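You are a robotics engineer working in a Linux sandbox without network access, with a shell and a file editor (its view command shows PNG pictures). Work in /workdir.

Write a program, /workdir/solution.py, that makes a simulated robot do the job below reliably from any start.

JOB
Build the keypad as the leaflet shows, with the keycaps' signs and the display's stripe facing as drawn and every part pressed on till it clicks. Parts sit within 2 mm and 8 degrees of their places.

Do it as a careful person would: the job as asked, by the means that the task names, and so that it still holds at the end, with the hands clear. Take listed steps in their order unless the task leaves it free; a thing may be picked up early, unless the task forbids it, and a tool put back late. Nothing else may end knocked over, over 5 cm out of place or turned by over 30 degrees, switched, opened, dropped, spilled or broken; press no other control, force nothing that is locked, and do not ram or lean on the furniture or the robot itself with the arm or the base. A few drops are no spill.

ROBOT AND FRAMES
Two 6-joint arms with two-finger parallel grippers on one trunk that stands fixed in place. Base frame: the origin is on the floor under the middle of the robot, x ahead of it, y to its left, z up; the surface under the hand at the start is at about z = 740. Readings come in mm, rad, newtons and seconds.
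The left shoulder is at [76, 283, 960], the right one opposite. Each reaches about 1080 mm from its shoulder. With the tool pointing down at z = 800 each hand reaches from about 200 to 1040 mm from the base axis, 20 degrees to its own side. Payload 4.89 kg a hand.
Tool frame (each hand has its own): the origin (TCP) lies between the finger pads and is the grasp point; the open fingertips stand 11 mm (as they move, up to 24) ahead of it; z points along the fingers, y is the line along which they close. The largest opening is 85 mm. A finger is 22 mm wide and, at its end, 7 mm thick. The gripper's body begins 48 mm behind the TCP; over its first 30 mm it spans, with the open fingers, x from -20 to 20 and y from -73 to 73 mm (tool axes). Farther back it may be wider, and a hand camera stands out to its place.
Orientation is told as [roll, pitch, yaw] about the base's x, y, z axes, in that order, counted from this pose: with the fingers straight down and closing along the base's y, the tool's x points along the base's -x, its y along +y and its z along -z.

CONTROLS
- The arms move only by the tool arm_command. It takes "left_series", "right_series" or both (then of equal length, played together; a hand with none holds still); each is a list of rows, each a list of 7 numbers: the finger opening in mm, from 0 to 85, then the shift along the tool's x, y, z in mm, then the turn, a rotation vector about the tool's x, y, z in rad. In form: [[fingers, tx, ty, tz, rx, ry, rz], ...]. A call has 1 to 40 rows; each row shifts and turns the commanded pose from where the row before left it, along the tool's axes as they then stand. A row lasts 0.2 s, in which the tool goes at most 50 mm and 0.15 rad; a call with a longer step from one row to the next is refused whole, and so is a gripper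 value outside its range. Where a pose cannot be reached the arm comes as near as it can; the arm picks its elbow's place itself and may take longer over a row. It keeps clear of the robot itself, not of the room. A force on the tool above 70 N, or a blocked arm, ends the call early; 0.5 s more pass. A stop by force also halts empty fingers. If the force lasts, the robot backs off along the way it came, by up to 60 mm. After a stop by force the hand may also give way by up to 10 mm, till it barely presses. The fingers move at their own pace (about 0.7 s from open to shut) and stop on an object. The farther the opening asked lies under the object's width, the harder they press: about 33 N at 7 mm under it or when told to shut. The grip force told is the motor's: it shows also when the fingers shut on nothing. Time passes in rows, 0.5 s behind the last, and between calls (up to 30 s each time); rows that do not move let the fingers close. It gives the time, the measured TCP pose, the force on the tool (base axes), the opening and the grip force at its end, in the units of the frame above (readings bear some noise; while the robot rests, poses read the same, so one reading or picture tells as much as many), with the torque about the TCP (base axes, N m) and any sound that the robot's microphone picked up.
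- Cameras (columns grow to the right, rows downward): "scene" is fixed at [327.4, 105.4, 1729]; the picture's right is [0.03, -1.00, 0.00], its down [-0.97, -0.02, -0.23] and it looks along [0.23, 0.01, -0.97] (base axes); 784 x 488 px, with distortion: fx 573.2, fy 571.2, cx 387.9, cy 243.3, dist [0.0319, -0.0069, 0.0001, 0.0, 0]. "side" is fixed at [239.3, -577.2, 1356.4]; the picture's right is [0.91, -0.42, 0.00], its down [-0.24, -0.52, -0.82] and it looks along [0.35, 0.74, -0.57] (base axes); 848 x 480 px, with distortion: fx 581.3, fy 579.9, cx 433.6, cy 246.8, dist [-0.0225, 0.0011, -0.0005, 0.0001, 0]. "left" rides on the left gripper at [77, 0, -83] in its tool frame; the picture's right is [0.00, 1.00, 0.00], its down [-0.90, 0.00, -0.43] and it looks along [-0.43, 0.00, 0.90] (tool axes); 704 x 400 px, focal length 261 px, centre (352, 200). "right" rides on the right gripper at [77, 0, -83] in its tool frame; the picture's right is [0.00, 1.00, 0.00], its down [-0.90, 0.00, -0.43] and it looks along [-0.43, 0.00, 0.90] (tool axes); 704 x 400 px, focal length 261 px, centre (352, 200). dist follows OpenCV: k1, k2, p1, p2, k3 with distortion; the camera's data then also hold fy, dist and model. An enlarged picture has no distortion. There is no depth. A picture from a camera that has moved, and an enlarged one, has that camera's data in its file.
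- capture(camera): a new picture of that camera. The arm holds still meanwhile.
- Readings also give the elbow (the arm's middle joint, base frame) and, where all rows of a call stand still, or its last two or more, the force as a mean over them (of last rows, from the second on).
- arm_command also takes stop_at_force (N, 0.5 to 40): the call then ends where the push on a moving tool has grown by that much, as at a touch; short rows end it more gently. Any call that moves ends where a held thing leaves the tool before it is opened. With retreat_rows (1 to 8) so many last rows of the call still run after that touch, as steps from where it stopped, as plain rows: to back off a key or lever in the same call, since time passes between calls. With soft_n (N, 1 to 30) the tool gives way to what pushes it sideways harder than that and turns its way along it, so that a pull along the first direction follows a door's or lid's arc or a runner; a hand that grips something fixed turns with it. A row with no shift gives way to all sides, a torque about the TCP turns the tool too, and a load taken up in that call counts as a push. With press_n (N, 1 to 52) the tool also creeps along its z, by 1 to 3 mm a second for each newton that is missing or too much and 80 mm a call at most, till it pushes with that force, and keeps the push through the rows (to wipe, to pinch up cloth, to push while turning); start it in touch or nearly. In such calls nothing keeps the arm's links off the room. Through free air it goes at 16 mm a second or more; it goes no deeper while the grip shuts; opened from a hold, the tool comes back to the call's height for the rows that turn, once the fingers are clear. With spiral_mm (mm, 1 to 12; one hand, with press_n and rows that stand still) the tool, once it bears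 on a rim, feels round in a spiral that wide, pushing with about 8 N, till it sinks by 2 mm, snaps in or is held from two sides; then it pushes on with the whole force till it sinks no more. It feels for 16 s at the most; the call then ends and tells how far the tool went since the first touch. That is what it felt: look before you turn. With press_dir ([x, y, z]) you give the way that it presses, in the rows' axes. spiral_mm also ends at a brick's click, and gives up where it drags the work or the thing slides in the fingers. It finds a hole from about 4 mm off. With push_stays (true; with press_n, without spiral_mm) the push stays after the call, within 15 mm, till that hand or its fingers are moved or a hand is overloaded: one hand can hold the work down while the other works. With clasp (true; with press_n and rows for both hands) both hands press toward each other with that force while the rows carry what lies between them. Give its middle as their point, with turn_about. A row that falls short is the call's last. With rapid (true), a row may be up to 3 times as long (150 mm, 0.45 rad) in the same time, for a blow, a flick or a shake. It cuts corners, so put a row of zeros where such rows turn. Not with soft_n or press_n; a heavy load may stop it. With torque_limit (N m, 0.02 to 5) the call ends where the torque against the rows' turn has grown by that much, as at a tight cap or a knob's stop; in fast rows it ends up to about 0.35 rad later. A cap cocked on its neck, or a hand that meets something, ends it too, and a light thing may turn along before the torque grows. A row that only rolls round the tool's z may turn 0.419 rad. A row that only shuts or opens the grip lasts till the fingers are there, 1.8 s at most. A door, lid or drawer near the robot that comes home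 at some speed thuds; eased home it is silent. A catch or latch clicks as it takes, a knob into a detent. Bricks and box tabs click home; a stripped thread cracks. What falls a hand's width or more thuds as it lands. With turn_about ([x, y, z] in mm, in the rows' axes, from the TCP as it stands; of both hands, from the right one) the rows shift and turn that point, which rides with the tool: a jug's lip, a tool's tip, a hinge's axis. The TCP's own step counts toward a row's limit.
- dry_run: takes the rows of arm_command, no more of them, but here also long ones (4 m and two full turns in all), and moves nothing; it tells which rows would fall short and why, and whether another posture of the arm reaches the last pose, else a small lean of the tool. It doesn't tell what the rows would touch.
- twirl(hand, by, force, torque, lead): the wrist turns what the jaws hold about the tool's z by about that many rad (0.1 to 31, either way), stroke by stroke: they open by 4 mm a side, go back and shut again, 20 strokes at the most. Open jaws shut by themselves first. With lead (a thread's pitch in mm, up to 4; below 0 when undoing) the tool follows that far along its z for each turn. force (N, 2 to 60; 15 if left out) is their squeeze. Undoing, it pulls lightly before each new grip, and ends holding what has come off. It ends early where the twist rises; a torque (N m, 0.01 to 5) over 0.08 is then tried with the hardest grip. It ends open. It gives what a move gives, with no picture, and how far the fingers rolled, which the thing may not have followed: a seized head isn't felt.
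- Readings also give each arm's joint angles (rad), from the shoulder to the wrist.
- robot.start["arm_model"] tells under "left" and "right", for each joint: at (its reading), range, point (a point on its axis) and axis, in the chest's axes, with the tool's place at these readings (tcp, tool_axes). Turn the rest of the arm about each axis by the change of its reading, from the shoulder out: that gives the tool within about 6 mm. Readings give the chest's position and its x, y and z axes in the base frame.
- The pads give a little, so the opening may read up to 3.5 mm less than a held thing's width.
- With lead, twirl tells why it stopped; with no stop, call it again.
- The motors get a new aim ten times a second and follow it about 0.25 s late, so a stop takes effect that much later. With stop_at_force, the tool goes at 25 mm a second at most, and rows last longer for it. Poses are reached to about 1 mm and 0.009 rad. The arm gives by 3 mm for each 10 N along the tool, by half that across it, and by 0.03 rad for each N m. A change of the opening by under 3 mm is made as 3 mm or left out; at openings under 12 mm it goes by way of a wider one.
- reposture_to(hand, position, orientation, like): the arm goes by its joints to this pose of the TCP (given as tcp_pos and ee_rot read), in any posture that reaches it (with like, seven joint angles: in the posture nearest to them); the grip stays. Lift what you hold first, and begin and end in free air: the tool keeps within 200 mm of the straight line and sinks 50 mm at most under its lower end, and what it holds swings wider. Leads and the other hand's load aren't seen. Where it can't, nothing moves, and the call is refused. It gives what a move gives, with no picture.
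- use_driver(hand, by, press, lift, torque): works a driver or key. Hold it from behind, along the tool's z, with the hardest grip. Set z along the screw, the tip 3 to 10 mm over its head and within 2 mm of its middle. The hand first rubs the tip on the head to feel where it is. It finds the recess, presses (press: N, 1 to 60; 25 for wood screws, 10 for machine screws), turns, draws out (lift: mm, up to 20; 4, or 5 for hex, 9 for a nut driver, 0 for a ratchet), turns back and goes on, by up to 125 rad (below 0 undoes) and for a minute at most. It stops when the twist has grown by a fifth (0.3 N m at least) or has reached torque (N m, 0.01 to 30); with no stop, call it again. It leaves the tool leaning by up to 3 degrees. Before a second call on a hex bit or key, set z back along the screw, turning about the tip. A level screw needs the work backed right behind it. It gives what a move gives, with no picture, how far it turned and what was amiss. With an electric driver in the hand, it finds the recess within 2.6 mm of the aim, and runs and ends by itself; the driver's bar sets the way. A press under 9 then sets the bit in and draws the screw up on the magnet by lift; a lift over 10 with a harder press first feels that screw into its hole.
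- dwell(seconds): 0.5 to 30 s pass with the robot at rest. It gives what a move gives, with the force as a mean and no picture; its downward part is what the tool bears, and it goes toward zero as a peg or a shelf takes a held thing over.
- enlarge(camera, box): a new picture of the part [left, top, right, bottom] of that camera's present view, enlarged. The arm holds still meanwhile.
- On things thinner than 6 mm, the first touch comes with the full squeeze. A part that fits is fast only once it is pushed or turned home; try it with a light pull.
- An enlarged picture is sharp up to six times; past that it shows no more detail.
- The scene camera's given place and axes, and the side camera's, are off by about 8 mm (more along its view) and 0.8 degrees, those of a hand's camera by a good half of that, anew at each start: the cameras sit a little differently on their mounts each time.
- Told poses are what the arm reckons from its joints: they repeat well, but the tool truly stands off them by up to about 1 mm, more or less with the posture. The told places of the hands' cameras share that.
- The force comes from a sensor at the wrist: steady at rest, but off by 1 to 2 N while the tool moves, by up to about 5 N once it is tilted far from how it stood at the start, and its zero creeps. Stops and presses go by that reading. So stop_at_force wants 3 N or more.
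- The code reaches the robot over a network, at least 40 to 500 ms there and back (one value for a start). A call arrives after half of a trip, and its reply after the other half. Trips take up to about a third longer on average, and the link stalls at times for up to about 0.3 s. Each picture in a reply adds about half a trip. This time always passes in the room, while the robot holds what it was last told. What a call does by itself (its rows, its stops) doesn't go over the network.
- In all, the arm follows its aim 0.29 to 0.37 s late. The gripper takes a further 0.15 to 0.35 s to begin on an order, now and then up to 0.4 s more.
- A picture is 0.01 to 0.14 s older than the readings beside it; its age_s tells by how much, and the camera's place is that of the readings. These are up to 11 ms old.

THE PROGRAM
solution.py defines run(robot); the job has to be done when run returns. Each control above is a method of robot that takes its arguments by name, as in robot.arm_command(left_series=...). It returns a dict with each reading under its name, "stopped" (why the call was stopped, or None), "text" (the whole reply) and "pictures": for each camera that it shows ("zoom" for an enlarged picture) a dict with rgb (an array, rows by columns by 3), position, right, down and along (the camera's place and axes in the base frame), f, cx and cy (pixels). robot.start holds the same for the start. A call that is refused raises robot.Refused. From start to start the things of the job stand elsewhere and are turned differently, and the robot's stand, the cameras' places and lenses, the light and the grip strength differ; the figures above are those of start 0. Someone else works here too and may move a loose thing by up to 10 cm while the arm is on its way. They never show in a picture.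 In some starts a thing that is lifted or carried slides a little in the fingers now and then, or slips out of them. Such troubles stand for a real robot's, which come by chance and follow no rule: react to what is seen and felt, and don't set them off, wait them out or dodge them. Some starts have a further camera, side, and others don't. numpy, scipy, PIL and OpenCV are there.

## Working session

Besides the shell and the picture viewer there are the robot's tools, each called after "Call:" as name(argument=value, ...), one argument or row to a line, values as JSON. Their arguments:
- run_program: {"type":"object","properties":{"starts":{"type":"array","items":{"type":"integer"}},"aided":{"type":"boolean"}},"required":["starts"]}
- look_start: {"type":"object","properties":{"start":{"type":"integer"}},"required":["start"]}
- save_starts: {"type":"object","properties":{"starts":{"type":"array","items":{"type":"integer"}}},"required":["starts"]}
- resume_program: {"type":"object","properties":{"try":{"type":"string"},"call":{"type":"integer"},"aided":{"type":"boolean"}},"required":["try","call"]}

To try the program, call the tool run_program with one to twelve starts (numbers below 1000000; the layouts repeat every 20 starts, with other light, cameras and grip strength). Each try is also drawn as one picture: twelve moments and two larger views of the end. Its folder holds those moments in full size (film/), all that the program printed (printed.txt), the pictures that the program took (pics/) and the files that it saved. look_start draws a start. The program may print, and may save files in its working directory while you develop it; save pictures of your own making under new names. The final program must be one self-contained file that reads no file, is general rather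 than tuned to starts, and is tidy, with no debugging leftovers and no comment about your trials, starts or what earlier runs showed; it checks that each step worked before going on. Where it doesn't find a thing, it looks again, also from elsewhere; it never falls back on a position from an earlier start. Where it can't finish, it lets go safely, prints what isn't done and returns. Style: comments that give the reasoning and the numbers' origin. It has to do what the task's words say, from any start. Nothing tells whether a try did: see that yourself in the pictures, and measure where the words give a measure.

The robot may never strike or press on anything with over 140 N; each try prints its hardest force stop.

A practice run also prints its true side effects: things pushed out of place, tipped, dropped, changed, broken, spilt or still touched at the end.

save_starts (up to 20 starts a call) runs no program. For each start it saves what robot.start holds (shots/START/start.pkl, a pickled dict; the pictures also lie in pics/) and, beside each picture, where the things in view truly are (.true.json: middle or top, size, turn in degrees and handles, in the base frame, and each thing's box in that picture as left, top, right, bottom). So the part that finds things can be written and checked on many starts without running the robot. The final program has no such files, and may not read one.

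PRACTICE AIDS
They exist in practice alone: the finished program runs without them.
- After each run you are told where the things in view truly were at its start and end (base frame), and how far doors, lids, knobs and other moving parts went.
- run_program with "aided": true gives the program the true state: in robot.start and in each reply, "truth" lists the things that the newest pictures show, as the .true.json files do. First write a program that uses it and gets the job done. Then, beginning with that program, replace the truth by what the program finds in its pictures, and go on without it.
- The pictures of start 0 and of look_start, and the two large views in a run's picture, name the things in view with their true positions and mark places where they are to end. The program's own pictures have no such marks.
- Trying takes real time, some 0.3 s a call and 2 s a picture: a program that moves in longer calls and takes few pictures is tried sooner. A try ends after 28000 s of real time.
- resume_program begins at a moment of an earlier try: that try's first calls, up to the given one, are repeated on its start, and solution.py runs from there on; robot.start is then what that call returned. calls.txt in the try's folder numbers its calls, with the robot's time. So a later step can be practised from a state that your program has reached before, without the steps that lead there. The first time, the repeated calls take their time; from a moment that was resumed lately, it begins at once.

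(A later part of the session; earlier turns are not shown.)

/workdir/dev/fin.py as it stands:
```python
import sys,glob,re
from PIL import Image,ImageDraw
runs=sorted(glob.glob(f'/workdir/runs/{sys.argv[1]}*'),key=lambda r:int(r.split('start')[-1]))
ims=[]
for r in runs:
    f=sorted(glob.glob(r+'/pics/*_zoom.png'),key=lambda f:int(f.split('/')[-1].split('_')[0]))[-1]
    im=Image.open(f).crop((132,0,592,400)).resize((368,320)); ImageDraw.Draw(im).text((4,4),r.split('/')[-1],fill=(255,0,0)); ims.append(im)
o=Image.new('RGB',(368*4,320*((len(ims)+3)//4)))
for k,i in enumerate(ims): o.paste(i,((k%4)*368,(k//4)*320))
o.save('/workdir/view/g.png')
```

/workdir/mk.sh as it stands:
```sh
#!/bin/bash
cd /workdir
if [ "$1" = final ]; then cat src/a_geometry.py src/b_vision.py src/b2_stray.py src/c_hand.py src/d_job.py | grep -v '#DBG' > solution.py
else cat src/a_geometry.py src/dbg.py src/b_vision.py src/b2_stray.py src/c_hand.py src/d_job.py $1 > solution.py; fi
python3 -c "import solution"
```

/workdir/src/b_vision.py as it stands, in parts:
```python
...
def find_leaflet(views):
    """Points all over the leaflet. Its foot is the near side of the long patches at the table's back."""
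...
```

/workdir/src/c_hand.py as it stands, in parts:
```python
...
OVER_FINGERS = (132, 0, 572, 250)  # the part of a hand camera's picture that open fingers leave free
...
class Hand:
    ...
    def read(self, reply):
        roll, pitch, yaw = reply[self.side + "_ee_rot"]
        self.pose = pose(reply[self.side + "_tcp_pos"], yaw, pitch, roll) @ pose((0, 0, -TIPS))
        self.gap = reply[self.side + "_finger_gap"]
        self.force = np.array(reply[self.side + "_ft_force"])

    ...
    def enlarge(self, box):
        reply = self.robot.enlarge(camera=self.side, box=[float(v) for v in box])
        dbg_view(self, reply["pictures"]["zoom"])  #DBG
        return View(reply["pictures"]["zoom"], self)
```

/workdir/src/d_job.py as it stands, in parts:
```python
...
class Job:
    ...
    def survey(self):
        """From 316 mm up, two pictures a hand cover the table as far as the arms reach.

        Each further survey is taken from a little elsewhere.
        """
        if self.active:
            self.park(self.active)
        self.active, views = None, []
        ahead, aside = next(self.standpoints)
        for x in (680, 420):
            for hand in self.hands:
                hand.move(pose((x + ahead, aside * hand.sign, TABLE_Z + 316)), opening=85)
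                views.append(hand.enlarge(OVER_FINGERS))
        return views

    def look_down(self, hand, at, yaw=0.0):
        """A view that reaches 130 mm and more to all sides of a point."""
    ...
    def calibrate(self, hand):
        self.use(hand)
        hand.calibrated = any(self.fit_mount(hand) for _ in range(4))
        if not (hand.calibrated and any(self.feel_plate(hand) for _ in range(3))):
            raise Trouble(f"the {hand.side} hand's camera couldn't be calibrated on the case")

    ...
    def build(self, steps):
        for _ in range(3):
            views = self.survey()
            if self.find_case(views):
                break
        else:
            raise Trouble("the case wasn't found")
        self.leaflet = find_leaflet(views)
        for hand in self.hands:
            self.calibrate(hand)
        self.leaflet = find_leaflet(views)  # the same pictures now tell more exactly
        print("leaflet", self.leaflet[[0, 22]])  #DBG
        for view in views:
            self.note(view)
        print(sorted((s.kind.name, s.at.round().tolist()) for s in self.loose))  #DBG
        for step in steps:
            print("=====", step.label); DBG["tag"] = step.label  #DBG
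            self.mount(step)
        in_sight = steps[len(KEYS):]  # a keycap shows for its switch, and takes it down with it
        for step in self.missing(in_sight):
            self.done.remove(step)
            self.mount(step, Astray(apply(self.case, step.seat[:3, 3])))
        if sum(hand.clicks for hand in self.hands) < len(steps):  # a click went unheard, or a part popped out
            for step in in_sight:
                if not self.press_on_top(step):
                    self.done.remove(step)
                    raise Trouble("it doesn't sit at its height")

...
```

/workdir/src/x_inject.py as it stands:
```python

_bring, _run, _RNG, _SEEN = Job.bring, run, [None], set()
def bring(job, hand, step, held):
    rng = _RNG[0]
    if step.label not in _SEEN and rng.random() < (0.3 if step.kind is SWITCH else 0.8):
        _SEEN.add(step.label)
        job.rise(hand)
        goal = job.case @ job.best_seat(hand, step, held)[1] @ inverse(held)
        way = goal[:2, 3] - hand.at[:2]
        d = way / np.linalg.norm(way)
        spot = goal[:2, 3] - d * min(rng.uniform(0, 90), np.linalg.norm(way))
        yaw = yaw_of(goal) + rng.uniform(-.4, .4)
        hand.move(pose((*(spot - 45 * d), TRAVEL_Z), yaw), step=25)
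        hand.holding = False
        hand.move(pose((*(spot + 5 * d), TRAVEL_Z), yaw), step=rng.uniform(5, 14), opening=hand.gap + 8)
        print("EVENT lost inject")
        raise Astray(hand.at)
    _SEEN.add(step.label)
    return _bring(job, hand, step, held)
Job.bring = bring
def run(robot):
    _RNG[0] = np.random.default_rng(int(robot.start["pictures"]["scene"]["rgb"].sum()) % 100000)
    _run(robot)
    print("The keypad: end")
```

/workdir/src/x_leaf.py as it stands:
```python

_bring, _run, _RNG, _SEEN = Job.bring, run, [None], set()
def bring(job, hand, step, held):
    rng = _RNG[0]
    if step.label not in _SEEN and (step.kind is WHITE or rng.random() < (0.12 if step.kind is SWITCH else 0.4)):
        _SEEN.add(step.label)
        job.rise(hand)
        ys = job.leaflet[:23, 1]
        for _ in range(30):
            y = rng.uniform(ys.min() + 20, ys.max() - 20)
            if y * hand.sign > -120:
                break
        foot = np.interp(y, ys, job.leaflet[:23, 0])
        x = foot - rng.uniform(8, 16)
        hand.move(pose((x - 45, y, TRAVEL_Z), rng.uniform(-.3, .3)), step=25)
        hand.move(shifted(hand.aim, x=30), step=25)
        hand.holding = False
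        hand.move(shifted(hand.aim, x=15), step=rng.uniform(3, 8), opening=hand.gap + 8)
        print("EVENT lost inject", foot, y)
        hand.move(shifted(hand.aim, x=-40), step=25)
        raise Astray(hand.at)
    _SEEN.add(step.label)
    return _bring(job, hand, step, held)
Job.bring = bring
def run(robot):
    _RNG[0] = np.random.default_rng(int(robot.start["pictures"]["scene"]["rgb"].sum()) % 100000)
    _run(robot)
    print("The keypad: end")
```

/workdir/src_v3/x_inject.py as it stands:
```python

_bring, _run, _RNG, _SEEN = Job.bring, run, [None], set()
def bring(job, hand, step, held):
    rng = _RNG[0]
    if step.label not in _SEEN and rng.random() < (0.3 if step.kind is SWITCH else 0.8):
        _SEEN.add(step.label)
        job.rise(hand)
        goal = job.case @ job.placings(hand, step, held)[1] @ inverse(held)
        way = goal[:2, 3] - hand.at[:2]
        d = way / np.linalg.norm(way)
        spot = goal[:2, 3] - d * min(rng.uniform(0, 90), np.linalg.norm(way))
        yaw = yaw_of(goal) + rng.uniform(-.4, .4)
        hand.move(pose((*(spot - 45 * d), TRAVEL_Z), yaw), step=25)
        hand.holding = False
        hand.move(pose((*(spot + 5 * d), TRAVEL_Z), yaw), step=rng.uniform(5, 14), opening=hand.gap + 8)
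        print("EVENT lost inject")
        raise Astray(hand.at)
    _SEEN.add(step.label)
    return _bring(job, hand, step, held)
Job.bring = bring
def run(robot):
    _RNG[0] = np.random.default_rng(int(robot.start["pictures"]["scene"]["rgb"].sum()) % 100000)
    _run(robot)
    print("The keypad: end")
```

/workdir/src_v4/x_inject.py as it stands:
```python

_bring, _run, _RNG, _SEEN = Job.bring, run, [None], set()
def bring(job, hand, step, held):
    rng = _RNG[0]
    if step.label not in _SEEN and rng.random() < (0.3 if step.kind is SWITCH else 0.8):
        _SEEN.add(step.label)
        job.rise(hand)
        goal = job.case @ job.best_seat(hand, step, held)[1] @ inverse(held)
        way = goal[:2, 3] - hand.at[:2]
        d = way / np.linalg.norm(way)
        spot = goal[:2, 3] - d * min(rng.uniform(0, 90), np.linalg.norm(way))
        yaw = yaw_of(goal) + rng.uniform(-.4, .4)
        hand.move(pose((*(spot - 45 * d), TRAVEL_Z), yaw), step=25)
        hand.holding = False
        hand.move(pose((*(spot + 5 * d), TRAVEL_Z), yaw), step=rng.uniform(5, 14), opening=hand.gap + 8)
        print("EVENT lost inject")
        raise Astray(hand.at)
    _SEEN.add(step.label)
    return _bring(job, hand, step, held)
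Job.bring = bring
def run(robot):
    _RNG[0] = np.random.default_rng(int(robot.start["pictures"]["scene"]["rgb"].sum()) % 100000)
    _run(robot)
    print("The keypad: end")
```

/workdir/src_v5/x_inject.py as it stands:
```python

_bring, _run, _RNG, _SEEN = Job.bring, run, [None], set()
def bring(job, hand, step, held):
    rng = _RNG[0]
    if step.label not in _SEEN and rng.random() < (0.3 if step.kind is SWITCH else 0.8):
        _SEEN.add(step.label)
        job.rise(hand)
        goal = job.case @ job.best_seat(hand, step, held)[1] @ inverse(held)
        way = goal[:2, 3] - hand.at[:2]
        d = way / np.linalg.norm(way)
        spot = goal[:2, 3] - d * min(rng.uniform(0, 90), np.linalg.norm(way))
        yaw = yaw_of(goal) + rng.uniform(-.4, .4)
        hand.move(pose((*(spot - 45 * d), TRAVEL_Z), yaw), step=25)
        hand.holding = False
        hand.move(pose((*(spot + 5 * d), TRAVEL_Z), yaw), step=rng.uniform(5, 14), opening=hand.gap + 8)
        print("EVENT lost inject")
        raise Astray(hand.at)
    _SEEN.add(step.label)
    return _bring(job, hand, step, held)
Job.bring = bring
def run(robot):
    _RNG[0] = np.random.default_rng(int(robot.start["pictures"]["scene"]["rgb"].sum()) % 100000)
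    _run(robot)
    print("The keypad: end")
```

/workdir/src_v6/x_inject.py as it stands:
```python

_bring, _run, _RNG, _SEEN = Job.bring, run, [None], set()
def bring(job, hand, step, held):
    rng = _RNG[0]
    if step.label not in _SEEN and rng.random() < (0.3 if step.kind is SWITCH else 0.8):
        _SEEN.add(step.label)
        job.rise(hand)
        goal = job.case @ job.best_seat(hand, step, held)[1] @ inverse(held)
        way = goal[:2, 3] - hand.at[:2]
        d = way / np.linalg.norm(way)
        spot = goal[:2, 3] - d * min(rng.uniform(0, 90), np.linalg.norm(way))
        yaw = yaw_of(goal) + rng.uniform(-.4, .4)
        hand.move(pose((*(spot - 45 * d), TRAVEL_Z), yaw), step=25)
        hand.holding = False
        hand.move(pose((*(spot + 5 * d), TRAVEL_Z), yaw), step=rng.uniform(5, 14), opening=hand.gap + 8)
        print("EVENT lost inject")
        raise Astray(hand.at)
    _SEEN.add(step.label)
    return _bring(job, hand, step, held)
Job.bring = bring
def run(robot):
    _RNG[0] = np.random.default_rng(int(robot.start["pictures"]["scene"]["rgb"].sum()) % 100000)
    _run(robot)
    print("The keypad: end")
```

```bash
cd /workdir && python3 - <<'E'
p='src/d_job.py'; s=open(p).read()
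old='''                views.append(hand.enlarge(OVER_FINGERS))
        return views
'''
new='''                views.append(hand.enlarge(OVER_FINGERS))
        self.leaflet = find_leaflet(views)
        return views
'''
assert old in s; s=s.replace(old,new)
old='''        self.leaflet = find_leaflet(views)
        for hand in self.hands:
            self.calibrate(hand)
        self.leaflet = find_leaflet(views)  # the same pictures now tell more exactly
'''
new='''        for hand in self.hands:
            self.calibrate(hand)
        self.leaflet = find_leaflet(views)  # the same pictures now tell more exactly
'''
assert old in s; s=s.replace(old,new)
open(p,'w').write(s)
E
./mk.sh src/x_leaf.py
```

```text
(no output)
```

Call:
run_program(
  starts=[17,10,16,7,1,13],
)

```text
start 17: the program ran to its end; ended at 1550 s after 930 calls; force stops 0; side effects: none; picture: runs/039_start17/film.png
truly, at the start (base frame, mm): keypad case middle [457.0, 156.0, 756.0], turned 78.0 degrees; key switch middle [573.0, 278.0, 748.0], turned -141.0 degrees; key switch middle [656.0, 194.0, 748.0], turned 133.0 degrees; key switch middle [707.0, 50.0, 748.0], turned -101.0 degrees; key switch middle [353.0, 6.0, 748.0], turned 54.0 degrees; key switch middle [593.0, 209.0, 748.0], turned -36.0 degrees; key switch middle [533.0, 285.0, 748.0], turned -39.0 degrees; key switch middle [613.0, -15.0, 748.0], turned 175.0 degrees; key switch middle [693.0, 121.0, 748.0], turned 155.0 degrees; red keycap middle [411.0, -230.0, 745.0], turned 107.0 degrees; yellow keycap middle [563.0, -390.0, 745.0], turned -97.0 degrees; white keycap middle [617.0, -165.0, 745.0], turned -120.0 degrees; purple keycap middle [408.0, -128.0, 745.0], turned 59.0 degrees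; blue keycap middle [604.0, -74.0, 745.0], turned -41.0 degrees; orange keycap middle [556.0, -237.0, 745.0], turned -44.0 degrees; green keycap middle [495.0, -295.0, 745.0], turned 85.0 degrees
truly, at the end (base frame, mm): keypad case middle [456.0, 155.0, 756.0], turned 78.0 degrees; key switch middle [482.0, 108.0, 763.0], turned 78.0 degrees; key switch middle [494.0, 161.0, 763.0], turned 78.0 degrees; key switch middle [466.0, 167.0, 763.0], turned -12.0 degrees; key switch middle [455.0, 114.0, 763.0], turned 78.0 degrees; key switch middle [472.0, 193.0, 763.0], turned -101.0 degrees; key switch middle [488.0, 134.0, 763.0], turned -102.0 degrees; key switch middle [461.0, 140.0, 763.0], turned -102.0 degrees; key switch middle [499.0, 187.0, 763.0], turned 78.0 degrees; red keycap middle [455.0, 114.0, 771.0], turned 168.0 degrees; yellow keycap middle [461.0, 140.0, 771.0], turned 80.0 degrees; white keycap middle [466.0, 167.0, 771.0], turned -103.0 degrees; purple keycap middle [472.0, 193.0, 771.0], turned 78.0 degrees; blue keycap middle [482.0, 108.0, 771.0], turned 78.0 degrees; orange keycap middle [488.0, 134.0, 771.0], turned 78.0 degrees; green keycap middle [494.0, 161.0, 771.0], turned 78.0 degrees
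928 right knob The keypad is built.
930 right knob The keypad: end

start 10: the program ran to its end; ended at 1399 s after 863 calls; force stops 0; side effects: none; picture: runs/039_start10/film.png
truly, at the start (base frame, mm): keypad case middle [544.0, -89.0, 756.0], turned -92.0 degrees; key switch middle [703.0, -49.0, 748.0], turned -111.0 degrees; key switch middle [441.0, 231.0, 748.0], turned -20.0 degrees; key switch middle [555.0, 67.0, 748.0], turned 164.0 degrees; key switch middle [514.0, -201.0, 748.0], turned -27.0 degrees; key switch middle [454.0, -47.0, 748.0], turned 112.0 degrees; key switch middle [694.0, 124.0, 748.0], turned 48.0 degrees; key switch middle [493.0, 120.0, 748.0], turned 176.0 degrees; key switch middle [446.0, -189.0, 748.0], turned 87.0 degrees; red keycap middle [537.0, -374.0, 745.0], turned 13.0 degrees; yellow keycap middle [451.0, -94.0, 745.0], turned 138.0 degrees; white keycap middle [484.0, -338.0, 745.0], turned -13.0 degrees; purple keycap middle [642.0, -169.0, 745.0], turned 39.0 degrees; blue keycap middle [637.0, -22.0, 745.0], turned 92.0 degrees; orange keycap middle [436.0, -404.0, 745.0], turned 46.0 degrees; green keycap middle [505.0, 21.0, 745.0], turned 19.0 degrees
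truly, at the end (base frame, mm): keypad case middle [544.0, -89.0, 756.0], turned -92.0 degrees; key switch middle [534.0, -130.0, 763.0], turned -2.0 degrees; key switch middle [506.0, -128.0, 763.0], turned -92.0 degrees; key switch middle [509.0, -47.0, 763.0], turned 87.0 degrees; key switch middle [536.0, -76.0, 763.0], turned 87.0 degrees; key switch middle [537.0, -49.0, 763.0], turned 179.0 degrees; key switch middle [508.0, -74.0, 763.0], turned -92.0 degrees; key switch middle [507.0, -101.0, 763.0], turned 88.0 degrees; key switch middle [535.0, -103.0, 763.0], turned 178.0 degrees; red keycap middle [537.0, -49.0, 771.0], turned -2.0 degrees; yellow keycap middle [536.0, -76.0, 771.0], turned -92.0 degrees; white keycap middle [535.0, -103.0, 771.0], turned -2.0 degrees; purple keycap middle [534.0, -130.0, 771.0], turned -92.0 degrees; blue keycap middle [509.0, -47.0, 771.0], turned -93.0 degrees; orange keycap middle [508.0, -74.0, 771.0], turned -93.0 degrees; green keycap middle [507.0, -101.0, 771.0], turned -92.0 degrees
861 right knob The keypad is built.
863 right knob The keypad: end

start 16: the program ran to its end; ended at 825 s after 610 calls; force stops 0; side effects: none; picture: runs/039_start16/film.png
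truly, at the start (base frame, mm): keypad case middle [441.0, 100.0, 756.0], turned 105.0 degrees; key switch middle [548.0, 84.0, 748.0], turned -24.0 degrees; key switch middle [659.0, 165.0, 748.0], turned -20.0 degrees; key switch middle [352.0, -40.0, 748.0], turned 95.0 degrees; key switch middle [431.0, -96.0, 748.0], turned 131.0 degrees; key switch middle [549.0, 31.0, 748.0], turned -167.0 degrees; key switch middle [520.0, 278.0, 748.0], turned -71.0 degrees; key switch middle [419.0, 231.0, 748.0], turned 17.0 degrees; key switch middle [620.0, 146.0, 748.0], turned -5.0 degrees; red keycap middle [484.0, -135.0, 745.0], turned 84.0 degrees; yellow keycap middle [575.0, -115.0, 745.0], turned 146.0 degrees; white keycap middle [681.0, 20.0, 745.0], turned 130.0 degrees; purple keycap middle [603.0, 21.0, 745.0], turned -57.0 degrees; blue keycap middle [475.0, -349.0, 745.0], turned 93.0 degrees; orange keycap middle [694.0, -128.0, 745.0], turned 115.0 degrees; green keycap middle [588.0, -352.0, 745.0], turned 67.0 degrees
truly, at the end (base frame, mm): keypad case middle [441.0, 99.0, 756.0], turned 105.0 degrees; key switch middle [438.0, 141.0, 763.0], turned -75.0 degrees; key switch middle [465.0, 148.0, 763.0], turned -75.0 degrees; key switch middle [452.0, 89.0, 763.0], turned -165.0 degrees; key switch middle [445.0, 115.0, 763.0], turned -166.0 degrees; key switch middle [459.0, 62.0, 763.0], turned -76.0 degrees; key switch middle [472.0, 122.0, 763.0], turned -75.0 degrees; key switch middle [486.0, 70.0, 763.0], turned -75.0 degrees; key switch middle [479.0, 96.0, 763.0], turned -75.0 degrees; red keycap middle [459.0, 62.0, 771.0], turned -165.0 degrees; yellow keycap middle [452.0, 89.0, 771.0], turned 105.0 degrees; white keycap middle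 [445.0, 115.0, 771.0], turned 105.0 degrees; purple keycap middle [438.0, 141.0, 771.0], turned 105.0 degrees; blue keycap middle [486.0, 70.0, 771.0], turned 105.0 degrees; orange keycap middle [479.0, 96.0, 771.0], turned 105.0 degrees; green keycap middle [472.0, 122.0, 771.0], turned 105.0 degrees
608 right knob The keypad is built.
610 right knob The keypad: end

start 7: the program ran to its end; ended at 1481 s after 850 calls; force stops 0; side effects: none; picture: runs/039_start7/film.png
truly, at the start (base frame, mm): keypad case middle [336.0, 172.0, 756.0], turned 168.0 degrees; key switch middle [594.0, 66.0, 748.0], turned -161.0 degrees; key switch middle [660.0, 325.0, 748.0], turned 34.0 degrees; key switch middle [644.0, 187.0, 748.0], turned -104.0 degrees; key switch middle [586.0, 185.0, 748.0], turned 132.0 degrees; key switch middle [599.0, 126.0, 748.0], turned 141.0 degrees; key switch middle [547.0, 271.0, 748.0], turned -121.0 degrees; key switch middle [678.0, 111.0, 748.0], turned 122.0 degrees; key switch middle [518.0, -176.0, 748.0], turned -86.0 degrees; red keycap middle [531.0, -301.0, 745.0], turned 14.0 degrees; yellow keycap middle [545.0, -74.0, 745.0], turned 75.0 degrees; white keycap middle [556.0, -139.0, 745.0], turned 67.0 degrees; purple keycap middle [639.0, -19.0, 745.0], turned 76.0 degrees; blue keycap middle [694.0, -71.0, 745.0], turned 58.0 degrees; orange keycap middle [627.0, -56.0, 745.0], turned 102.0 degrees; green keycap middle [706.0, -293.0, 745.0], turned 122.0 degrees
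truly, at the end (base frame, mm): keypad case middle [335.0, 172.0, 756.0], turned 168.0 degrees; key switch middle [297.0, 188.0, 763.0], turned 169.0 degrees; key switch middle [302.0, 215.0, 763.0], turned -11.0 degrees; key switch middle [382.0, 199.0, 763.0], turned -101.0 degrees; key switch middle [355.0, 204.0, 763.0], turned 168.0 degrees; key switch middle [323.0, 182.0, 763.0], turned 168.0 degrees; key switch middle [350.0, 177.0, 763.0], turned -102.0 degrees; key switch middle [329.0, 210.0, 763.0], turned 168.0 degrees; key switch middle [376.0, 171.0, 763.0], turned -101.0 degrees; red keycap middle [376.0, 171.0, 771.0], turned -12.0 degrees; yellow keycap middle [350.0, 177.0, 771.0], turned 168.0 degrees; white keycap middle [323.0, 182.0, 771.0], turned 168.0 degrees; purple keycap middle [297.0, 188.0, 771.0], turned 169.0 degrees; blue keycap middle [382.0, 199.0, 771.0], turned 169.0 degrees; orange keycap middle [355.0, 204.0, 771.0], turned 168.0 degrees; green keycap middle [329.0, 210.0, 771.0], turned 169.0 degrees
848 right knob The keypad is built.
850 right knob The keypad: end

start 1: the program ran to its end; ended at 1508 s after 876 calls; force stops 0; side effects: none; picture: runs/039_start1/film.png
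truly, at the start (base frame, mm): keypad case middle [543.0, 113.0, 756.0], turned -88.0 degrees; key switch middle [596.0, 391.0, 748.0], turned -116.0 degrees; key switch middle [436.0, 10.0, 748.0], turned -151.0 degrees; key switch middle [451.0, 248.0, 748.0], turned 124.0 degrees; key switch middle [634.0, 5.0, 748.0], turned 78.0 degrees; key switch middle [393.0, 185.0, 748.0], turned -141.0 degrees; key switch middle [594.0, 219.0, 748.0], turned 56.0 degrees; key switch middle [544.0, -60.0, 748.0], turned 162.0 degrees; key switch middle [649.0, -77.0, 748.0], turned 20.0 degrees; red keycap middle [661.0, -129.0, 745.0], turned -121.0 degrees; yellow keycap middle [740.0, -116.0, 745.0], turned -31.0 degrees; white keycap middle [676.0, 282.0, 745.0], turned -15.0 degrees; purple keycap middle [687.0, 98.0, 745.0], turned 126.0 degrees; blue keycap middle [375.0, -65.0, 745.0], turned 125.0 degrees; orange keycap middle [336.0, 56.0, 745.0], turned 133.0 degrees; green keycap middle [569.0, 2.0, 745.0], turned 176.0 degrees
truly, at the end (base frame, mm): keypad case middle [542.0, 112.0, 756.0], turned -88.0 degrees; key switch middle [507.0, 71.0, 763.0], turned -178.0 degrees; key switch middle [534.0, 126.0, 763.0], turned -88.0 degrees; key switch middle [506.0, 125.0, 763.0], turned 2.0 degrees; key switch middle [533.0, 153.0, 763.0], turned -178.0 degrees; key switch middle [507.0, 98.0, 763.0], turned -179.0 degrees; key switch middle [505.0, 152.0, 763.0], turned 2.0 degrees; key switch middle [535.0, 99.0, 763.0], turned -89.0 degrees; key switch middle [535.0, 72.0, 763.0], turned 92.0 degrees; red keycap middle [533.0, 153.0, 771.0], turned 2.0 degrees; yellow keycap middle [534.0, 126.0, 771.0], turned -88.0 degrees; white keycap middle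 [535.0, 99.0, 771.0], turned -178.0 degrees; purple keycap middle [535.0, 72.0, 771.0], turned 92.0 degrees; blue keycap middle [505.0, 152.0, 771.0], turned -89.0 degrees; orange keycap middle [506.0, 125.0, 771.0], turned -88.0 degrees; green keycap middle [507.0, 98.0, 771.0], turned -89.0 degrees
874 right knob The keypad is built.
876 right knob The keypad: end

start 13: the program ran to its end; ended at 1363 s after 758 calls; force stops 0; side effects: none; picture: runs/039_start13/film.png
truly, at the start (base frame, mm): keypad case middle [595.0, 90.0, 756.0], turned -85.0 degrees; key switch middle [356.0, 73.0, 748.0], turned 75.0 degrees; key switch middle [413.0, 100.0, 748.0], turned 2.0 degrees; key switch middle [533.0, 347.0, 748.0], turned -178.0 degrees; key switch middle [688.0, -78.0, 748.0], turned 141.0 degrees; key switch middle [575.0, 416.0, 748.0], turned -130.0 degrees; key switch middle [450.0, 165.0, 748.0], turned 19.0 degrees; key switch middle [643.0, -66.0, 748.0], turned 159.0 degrees; key switch middle [655.0, 244.0, 748.0], turned 70.0 degrees; red keycap middle [540.0, -51.0, 745.0], turned -90.0 degrees; yellow keycap middle [684.0, -121.0, 745.0], turned 165.0 degrees; white keycap middle [499.0, 196.0, 745.0], turned -116.0 degrees; purple keycap middle [635.0, -256.0, 745.0], turned 76.0 degrees; blue keycap middle [505.0, 63.0, 745.0], turned 155.0 degrees; orange keycap middle [445.0, -94.0, 745.0], turned 42.0 degrees; green keycap middle [551.0, -215.0, 745.0], turned -27.0 degrees
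truly, at the end (base frame, mm): keypad case middle [595.0, 90.0, 756.0], turned -85.0 degrees; key switch middle [556.0, 127.0, 763.0], turned 5.0 degrees; key switch middle [558.0, 100.0, 763.0], turned 5.0 degrees; key switch middle [560.0, 73.0, 763.0], turned 95.0 degrees; key switch middle [586.0, 102.0, 763.0], turned -175.0 degrees; key switch middle [563.0, 46.0, 763.0], turned 95.0 degrees; key switch middle [588.0, 75.0, 763.0], turned -85.0 degrees; key switch middle [584.0, 129.0, 763.0], turned -85.0 degrees; key switch middle [591.0, 49.0, 763.0], turned 5.0 degrees; red keycap middle [584.0, 129.0, 771.0], turned -85.0 degrees; yellow keycap middle [586.0, 102.0, 771.0], turned -85.0 degrees; white keycap middle [588.0, 75.0, 771.0], turned 95.0 degrees; purple keycap middle [591.0, 49.0, 771.0], turned 95.0 degrees; blue keycap middle [556.0, 127.0, 771.0], turned -85.0 degrees; orange keycap middle [558.0, 100.0, 771.0], turned -85.0 degrees; green keycap middle [560.0, 73.0, 771.0], turned -85.0 degrees
756 right knob The keypad is built.
758 right knob The keypad: end
```

```bash
cd /workdir; for r in 17 10 16 7 1 13; do f=runs/039_start$r/log.txt; echo == $r inject $(grep -c "lost inject" $f) natural $(grep -c "EVENT lost \[" $f) examined $(grep -c "EVENT examined" $f) askew $(grep -c askew $f) push $(grep -c "EVENT push" $f) failed $(grep -c "snatch failed" $f); grep -n "askew\|snatch failed\|EVENT push\|EVENT final" $f | cut -c1-170;  grep "EVENT examined" $f | awk '{ if ($NF<0.35 || $(NF-1)<0.6) print }' | cut -c1-150 | head -8; done; python3 dev/fin.py 039_
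```

```text
== 17 inject 6 natural 5 examined 18 askew 1 push 0 failed 0
314:EVENT snatch (731.9 101.3 742.4 | 0.0 0.0 -22.9) 17.0 askew 18.1 3.0
1275:EVENT final [0.86 1.   0.85 1.   1.   0.93 0.89 1.   0.88 0.59 0.82]
== 10 inject 6 natural 0 examined 14 askew 0 push 0 failed 0
1253:EVENT final [0.91 0.98 0.93 0.56 1.   0.96 0.74 0.75 0.93 0.82 0.79]
== 16 inject 3 natural 0 examined 5 askew 0 push 0 failed 0
869:EVENT final [1.   1.   1.   0.82 1.   1.   0.98 0.98 0.74 0.68 0.65]
== 7 inject 5 natural 0 examined 14 askew 0 push 1 failed 2
299:EVENT snatch failed 25.2 [-0.09 -0.39 11.45]
321:EVENT snatch failed 26.0 [ 2.18  1.13 10.2 ]
339:EVENT push (701.3 99.6 754.2 | 0.0 0.0 15.0) (674.3 92.4 754.2 | 0.0 0.0 15.0) -4.5
1180:EVENT final [0.47 1.   1.   0.58 0.44 1.   0.54 0.5  1.   0.88 0.41]
1183:EVENT final [0.85 1.   0.68]
== 1 inject 6 natural 0 examined 16 askew 0 push 0 failed 2
380:EVENT snatch failed 27.7 [-0.18 -0.18  3.2 ]
625:EVENT snatch failed 28.1 [ 0.55  0.02 -0.37]
1164:EVENT final [0.95 1.   0.96 0.94 1.   0.83 0.85 0.83 1.   0.79 0.79]
== 13 inject 4 natural 0 examined 11 askew 1 push 0 failed 0
249:EVENT snatch (732.4 53.0 743.4 | 0.0 0.0 0.0) 17.1 askew 17.9 2.7
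1145:EVENT final [0.99 1.   0.85 0.9  1.   0.85 0.93 0.89 1.   0.82 0.88]
EVENT examined [588.  240.  747.8] (592.3 234.8 751.1 | -172.3 11.0 27.5) 0 0
```

View /workdir/view/g.png

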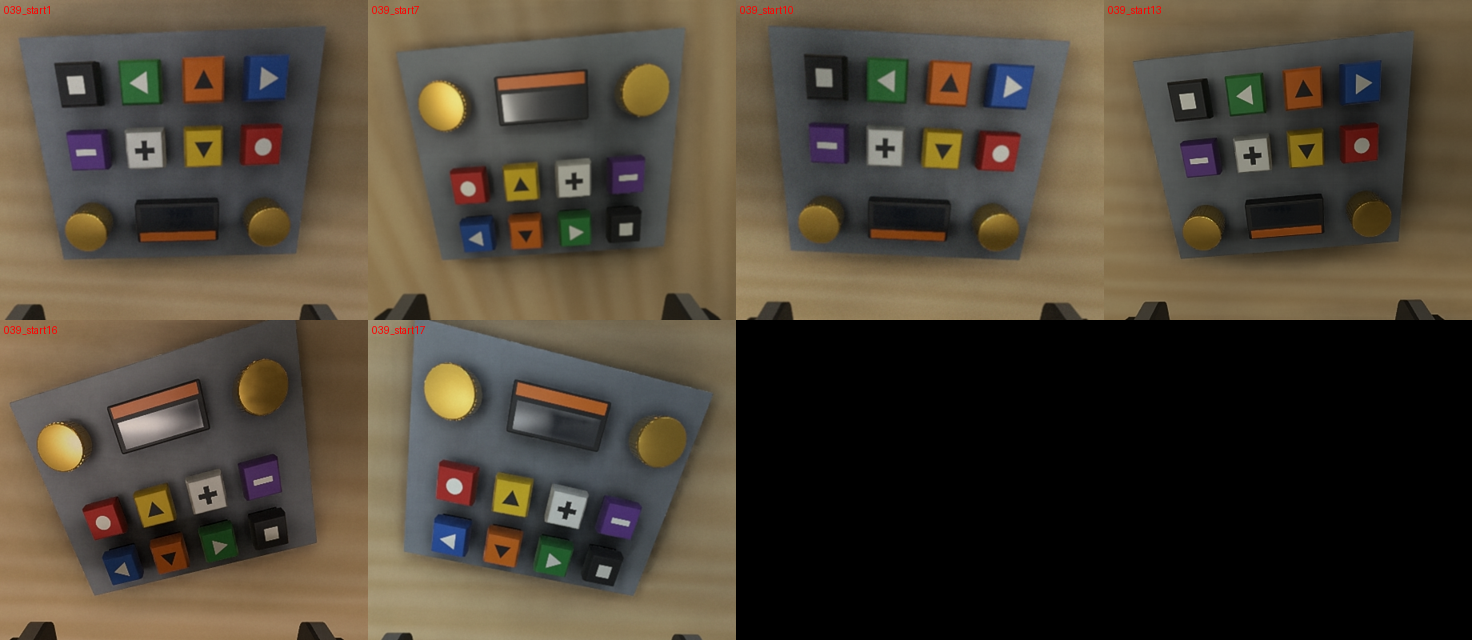

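```bash
cd /workdir && sed -n 268,345p runs/039_start7/log.txt | grep -v "view\|^   pose\|^case" | cut -c1-190; echo; sed -n 368,382p runs/039_start1/log.txt | cut -c1-190;  sed -n 615,627p runs/039_start1/log.txt | cut -c1-190; ./mk.sh src/x_inject.py
```

```text
   #194 l 4 (685.1 95.6 808.0 | -0.3 -0.4 0.1) gap 24.8 F [-0.3  0.2  1. ]   
wide []
first (685.6 95.5 740.5 | 0.0 0.0 22.8) 0.96 clear 54.0
   #196 l 3 (685.5 96.4 790.1 | -0.3 -0.3 22.7) gap 24.8 F [ 0.1 -0.3  1. ]   
   #197 l 1 (685.9 95.9 772.5 | -0.3 -0.3 22.7) gap 24.8 F [ 0.1 -0.5  0.5]   
second (685.4 95.5 740.5 | 0.0 0.0 23.3) 0.82
   #199 l 6 (686.1 95.8 755.7 | -0.1 -0.3 23.2) gap 25.2 F [-0.6  0.1  2.6] {'stop_at_force': 8} stopped in row 6 (left hand): the force on the tool changed by as much as was asked; the comm
EVENT take failed
   #200 l 1 (685.9 95.7 789.3 | -0.3 -0.3 23.2) gap 24.8 F [-0.2 -0.4  0.3]   
   #201 l 6 (685.7 95.4 949.8 | 0.1 0.1 68.7) gap 85.2 F [-0.1 -0.1  0. ]   
   #203 l 18 (685.7 95.3 950.0 | -0.1 0.2 -68.8) gap 85.2 F [-0.2 -0.3  0.2]   
suspects [(0.7, array([684. , 100. , 748.5]))]
   #205 l 6 (684.1 100.3 801.8 | -0.1 -0.1 -114.4) gap 85.2 F [ 0.4 -0.6  0.7]   
   #207 l 15 (684.3 100.3 802.1 | -0.1 -0.3 0.3) gap 85.2 F [ 0.  -0.5  0.6]   
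   #209 l 15 (684.1 100.0 802.2 | -0.1 0.2 115.0) gap 85.2 F [ 0.1 -0.3  0.2]   
   #211 l 26 (684.2 44.9 801.6 | 0.1 0.1 -90.2) gap 85.2 F [ 0.1 -0.3  0.3]   
EVENT examined [684.  100.  748.5] (685.1 95.5 748.9 | -0.3 0.6 -67.1) 0.9 0.67
EVENT snatch (685.6 95.8 743.9 | 0.6 0.0 22.9) 0.0 [ 0.   -0.33  0.    0.5  -5.    0.8   3.24 -1.44 10.  ] 15.5 3.2
   #213 l 15 (685.7 95.4 801.7 | 0.4 0.1 22.5) gap 25.2 F [-0.1 -0.5  0.1]   
   #214 l 7 (685.3 95.7 769.0 | 0.5 0.1 22.5) gap 25.2 F [ 0.  -0.2  0.6] {'stop_at_force': 8}  
   #215 l 9 (685.5 95.4 755.4 | 0.5 0.1 22.5) gap 25.2 F [0.  0.2 1.9] {'stop_at_force': 8} stopped in row 8 (left hand): the force on the tool changed by as much as was asked; the comman 
EVENT snatch failed 25.2 [-0.09 -0.39 11.45]
   #216 l 2 (685.6 96.2 801.4 | 0.5 0.1 23.0) gap 25.2 F [-0.1 -0.6 -0.4]   
   #217 l 6 (685.3 95.9 950.1 | -0.1 0.0 69.0) gap 85.2 F [ 0.2 -0.3 -0.4]   
   #219 l 18 (685.3 95.6 950.0 | -0.1 -0.1 -68.9) gap 85.2 F [ 0.1 -0.3 -0.2]   
suspects [(0.72, array([680. , 104. , 748.5]))]
   #221 l 6 (679.8 104.2 801.8 | 0.0 0.3 -113.4) gap 85.2 F [ 0.2 -0.6  0.8]   
   #223 l 15 (680.1 104.4 802.0 | 0.0 0.1 1.3) gap 85.2 F [ 0.1 -0.2  0.9]   
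   #225 l 15 (680.6 104.6 802.2 | 0.0 0.0 115.7) gap 85.2 F [-0.4 -0.9  0.4]   
   #227 l 26 (679.5 48.7 801.9 | 0.2 -0.1 -90.0) gap 85.2 F [0.3 0.  0.4]   
EVENT examined [680.  104.  748.5] (685.1 95.3 749.2 | -0.3 0.3 -67.0) 0.9 0.66
EVENT snatch (682.0 94.0 745.9 | 0.3 14.3 23.0) 0.2 [14.32 14.02  0.   -2.5  -4.    0.66  2.62 -0.56 10.  ] 15.5 2.6
   #229 l 16 (687.7 96.5 802.1 | 0.5 14.3 23.3) gap 26.0 F [-0.3 -0.6  0.4]   
   #230 l 7 (687.1 97.0 769.5 | 0.5 14.3 23.3) gap 26.0 F [-0.6 -0.2  0.7] {'stop_at_force': 8}  
   #231 l 9 (684.1 95.1 756.1 | 0.5 14.3 23.3) gap 26.0 F [ 0.  -0.1  1.5] {'stop_at_force': 8} stopped in row 9 (left hand): the force on the tool changed by as much as was asked; the comma
EVENT snatch failed 26.0 [ 2.18  1.13 10.2 ]
   #232 l 2 (687.1 96.3 801.9 | 0.1 14.5 23.2) gap 26.0 F [ 0.  -0.5 -0.3]   
   #233 l 8 (684.6 95.9 949.7 | -0.2 0.4 68.6) gap 85.2 F [ 0.3 -0.4 -0.3]   
   #235 l 18 (684.7 95.8 949.8 | -0.2 -0.3 -68.9) gap 85.2 F [-0.2 -0.1  0.2]   
suspects [(0.7, array([680. , 104. , 748.5]))]
   #237 l 7 (680.3 104.3 801.6 | 0.1 -0.3 -121.9) gap 85.2 F [ 0.4 -0.2  0.9]   
   #239 l 15 (679.9 104.5 801.3 | -0.3 -0.3 -7.2) gap 85.2 F [ 0.1 -0.3  0.3]   
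   #241 l 15 (680.3 104.5 801.8 | -0.2 0.1 107.7) gap 85.2 F [ 0.  -0.5  0. ]   
   #243 l 25 (679.5 49.0 802.6 | 0.2 -0.2 -90.0) gap 85.2 F [ 0.1 -0.3  0. ]   
EVENT examined [680.  104.  748.5] (685.2 95.3 748.7 | -0.0 0.3 -66.9) 0.92 0.66
EVENT push (701.3 99.6 754.2 | 0.0 0.0 15.0) (674.3 92.4 754.2 | 0.0 0.0 15.0) -4.5
   #245 l 14 (701.0 100.1 789.7 | -0.2 -0.1 14.9) gap 0.0 F [-0.1 -0.9  0.5]   
   #246 l 9 (701.2 100.0 753.1 | -0.2 -0.1 14.8) gap 0.0 F [-0.3  0.   0.7] {'stop_at_force': 5}  
   #247 l 10 (673.6 92.9 753.8 | -0.2 -0.1 14.8) gap 0.0 F [ 0.8 -0.3  0.4] {'stop_at_force': 4}  
   #248 l 1 (673.0 93.2 789.7 | -0.2 -0.2 14.8) gap 0.0 F [ 0.1 -0.3  0. ]   
   #249 l 7 (656.9 89.7 949.8 | 0.0 0.0 68.6) gap 85.2 F [ 0.  -0.2 -0.3]   

   #271 view 55
   #272 l 15 (710.1 140.1 802.3 | 0.0 0.0 119.4) gap 85.3 F [ 0.  -0.4  0. ]   
   #273 view 56
   #274 l 27 (710.7 85.1 802.3 | -0.1 0.0 -90.0) gap 85.3 F [-0.5 -0.2 -0.1]   
   #275 view 57
   pose (746.7 141.0 745.2 | -0.5 0.0 6.9) 0.9 0.87
   pose (746.7 141.0 745.2 | -0.5 0.0 6.9) 0.9 0.87
EVENT examined [748.  140.  747.8] (746.7 141.0 745.2 | -0.5 0.0 6.9) 0.87 0.9
EVENT snatch (745.7 140.9 742.2 | -0.5 0.0 6.9) 0.5 [ 0.   -0.03  0.   -1.   -3.    0.6   2.08 -1.19 10.  ] 17.9 2.1
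   #276 l 13 (746.5 141.9 802.0 | -0.6 -0.2 6.8) gap 27.7 F [-0.2 -0.7  0. ]   
   #277 l 7 (746.0 141.1 766.7 | -0.6 -0.2 6.8) gap 27.7 F [-0.2 -0.7  0.1] {'stop_at_force': 8}  
   #278 l 9 (745.5 140.7 745.4 | -0.8 -0.2 6.7) gap 27.7 F [-0.7 -0.6 -0.3] {'stop_at_force': 8} stopped in row 9 (left hand): the force on the tool changed by as much as was asked; the comm
EVENT snatch failed 27.7 [-0.18 -0.18  3.2 ]
   #279 l 2 (746.1 141.3 801.8 | -0.7 0.2 7.2) gap 27.7 F [-0.1 -0.5 -0.8]   
   #280 l 8 (747.8 140.8 950.3 | 0.3 0.3 69.1) gap 85.3 F [-0.3 -0.7 -0.3]   
   #458 view 103
   pose (737.9 364.4 745.3 | -0.6 0.2 9.0) 0.9 0.84
   pose (737.9 364.4 745.3 | -0.6 0.2 9.0) 0.9 0.84
EVENT examined [736.  364.  747.8] (737.9 364.4 745.3 | -0.6 0.2 9.0) 0.84 0.9
EVENT snatch (738.4 364.5 742.3 | -0.6 0.0 9.0) 0.3 [ 0.   -0.22  0.    0.5  -3.    0.6   2.25 -1.16 10.  ] 17.9 2.2
   #459 l 13 (738.6 365.5 801.4 | -0.4 0.2 8.7) gap 28.1 F [-0.5 -0.8 -0.2]   
   #460 l 7 (738.8 364.6 766.8 | -0.5 0.1 8.7) gap 28.1 F [-0.4 -0.4  0.3] {'stop_at_force': 8}  
   #461 l 9 (739.0 364.5 741.9 | -0.5 0.1 8.7) gap 28.1 F [-0.3 -1.   0. ] {'stop_at_force': 8}  
   #462 l 1 (739.0 364.5 741.8 | -0.5 0.1 8.7) gap 0.0 F [-0.5 -0.7 -0.1]   
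   #463 l 1 (739.0 364.5 741.9 | -0.5 0.1 8.7) gap 28.1 F [-0.6 -0.6 -0.2]   
EVENT snatch failed 28.1 [ 0.55  0.02 -0.37]
   #464 l 2 (738.6 364.4 801.1 | -0.5 0.1 8.7) gap 28.1 F [-0.7 -0.1 -0.8]   
   #465 l 8 (738.1 363.8 949.1 | 0.1 0.1 68.3) gap 85.0 F [-0.4 -0.4 -1. ]   
```

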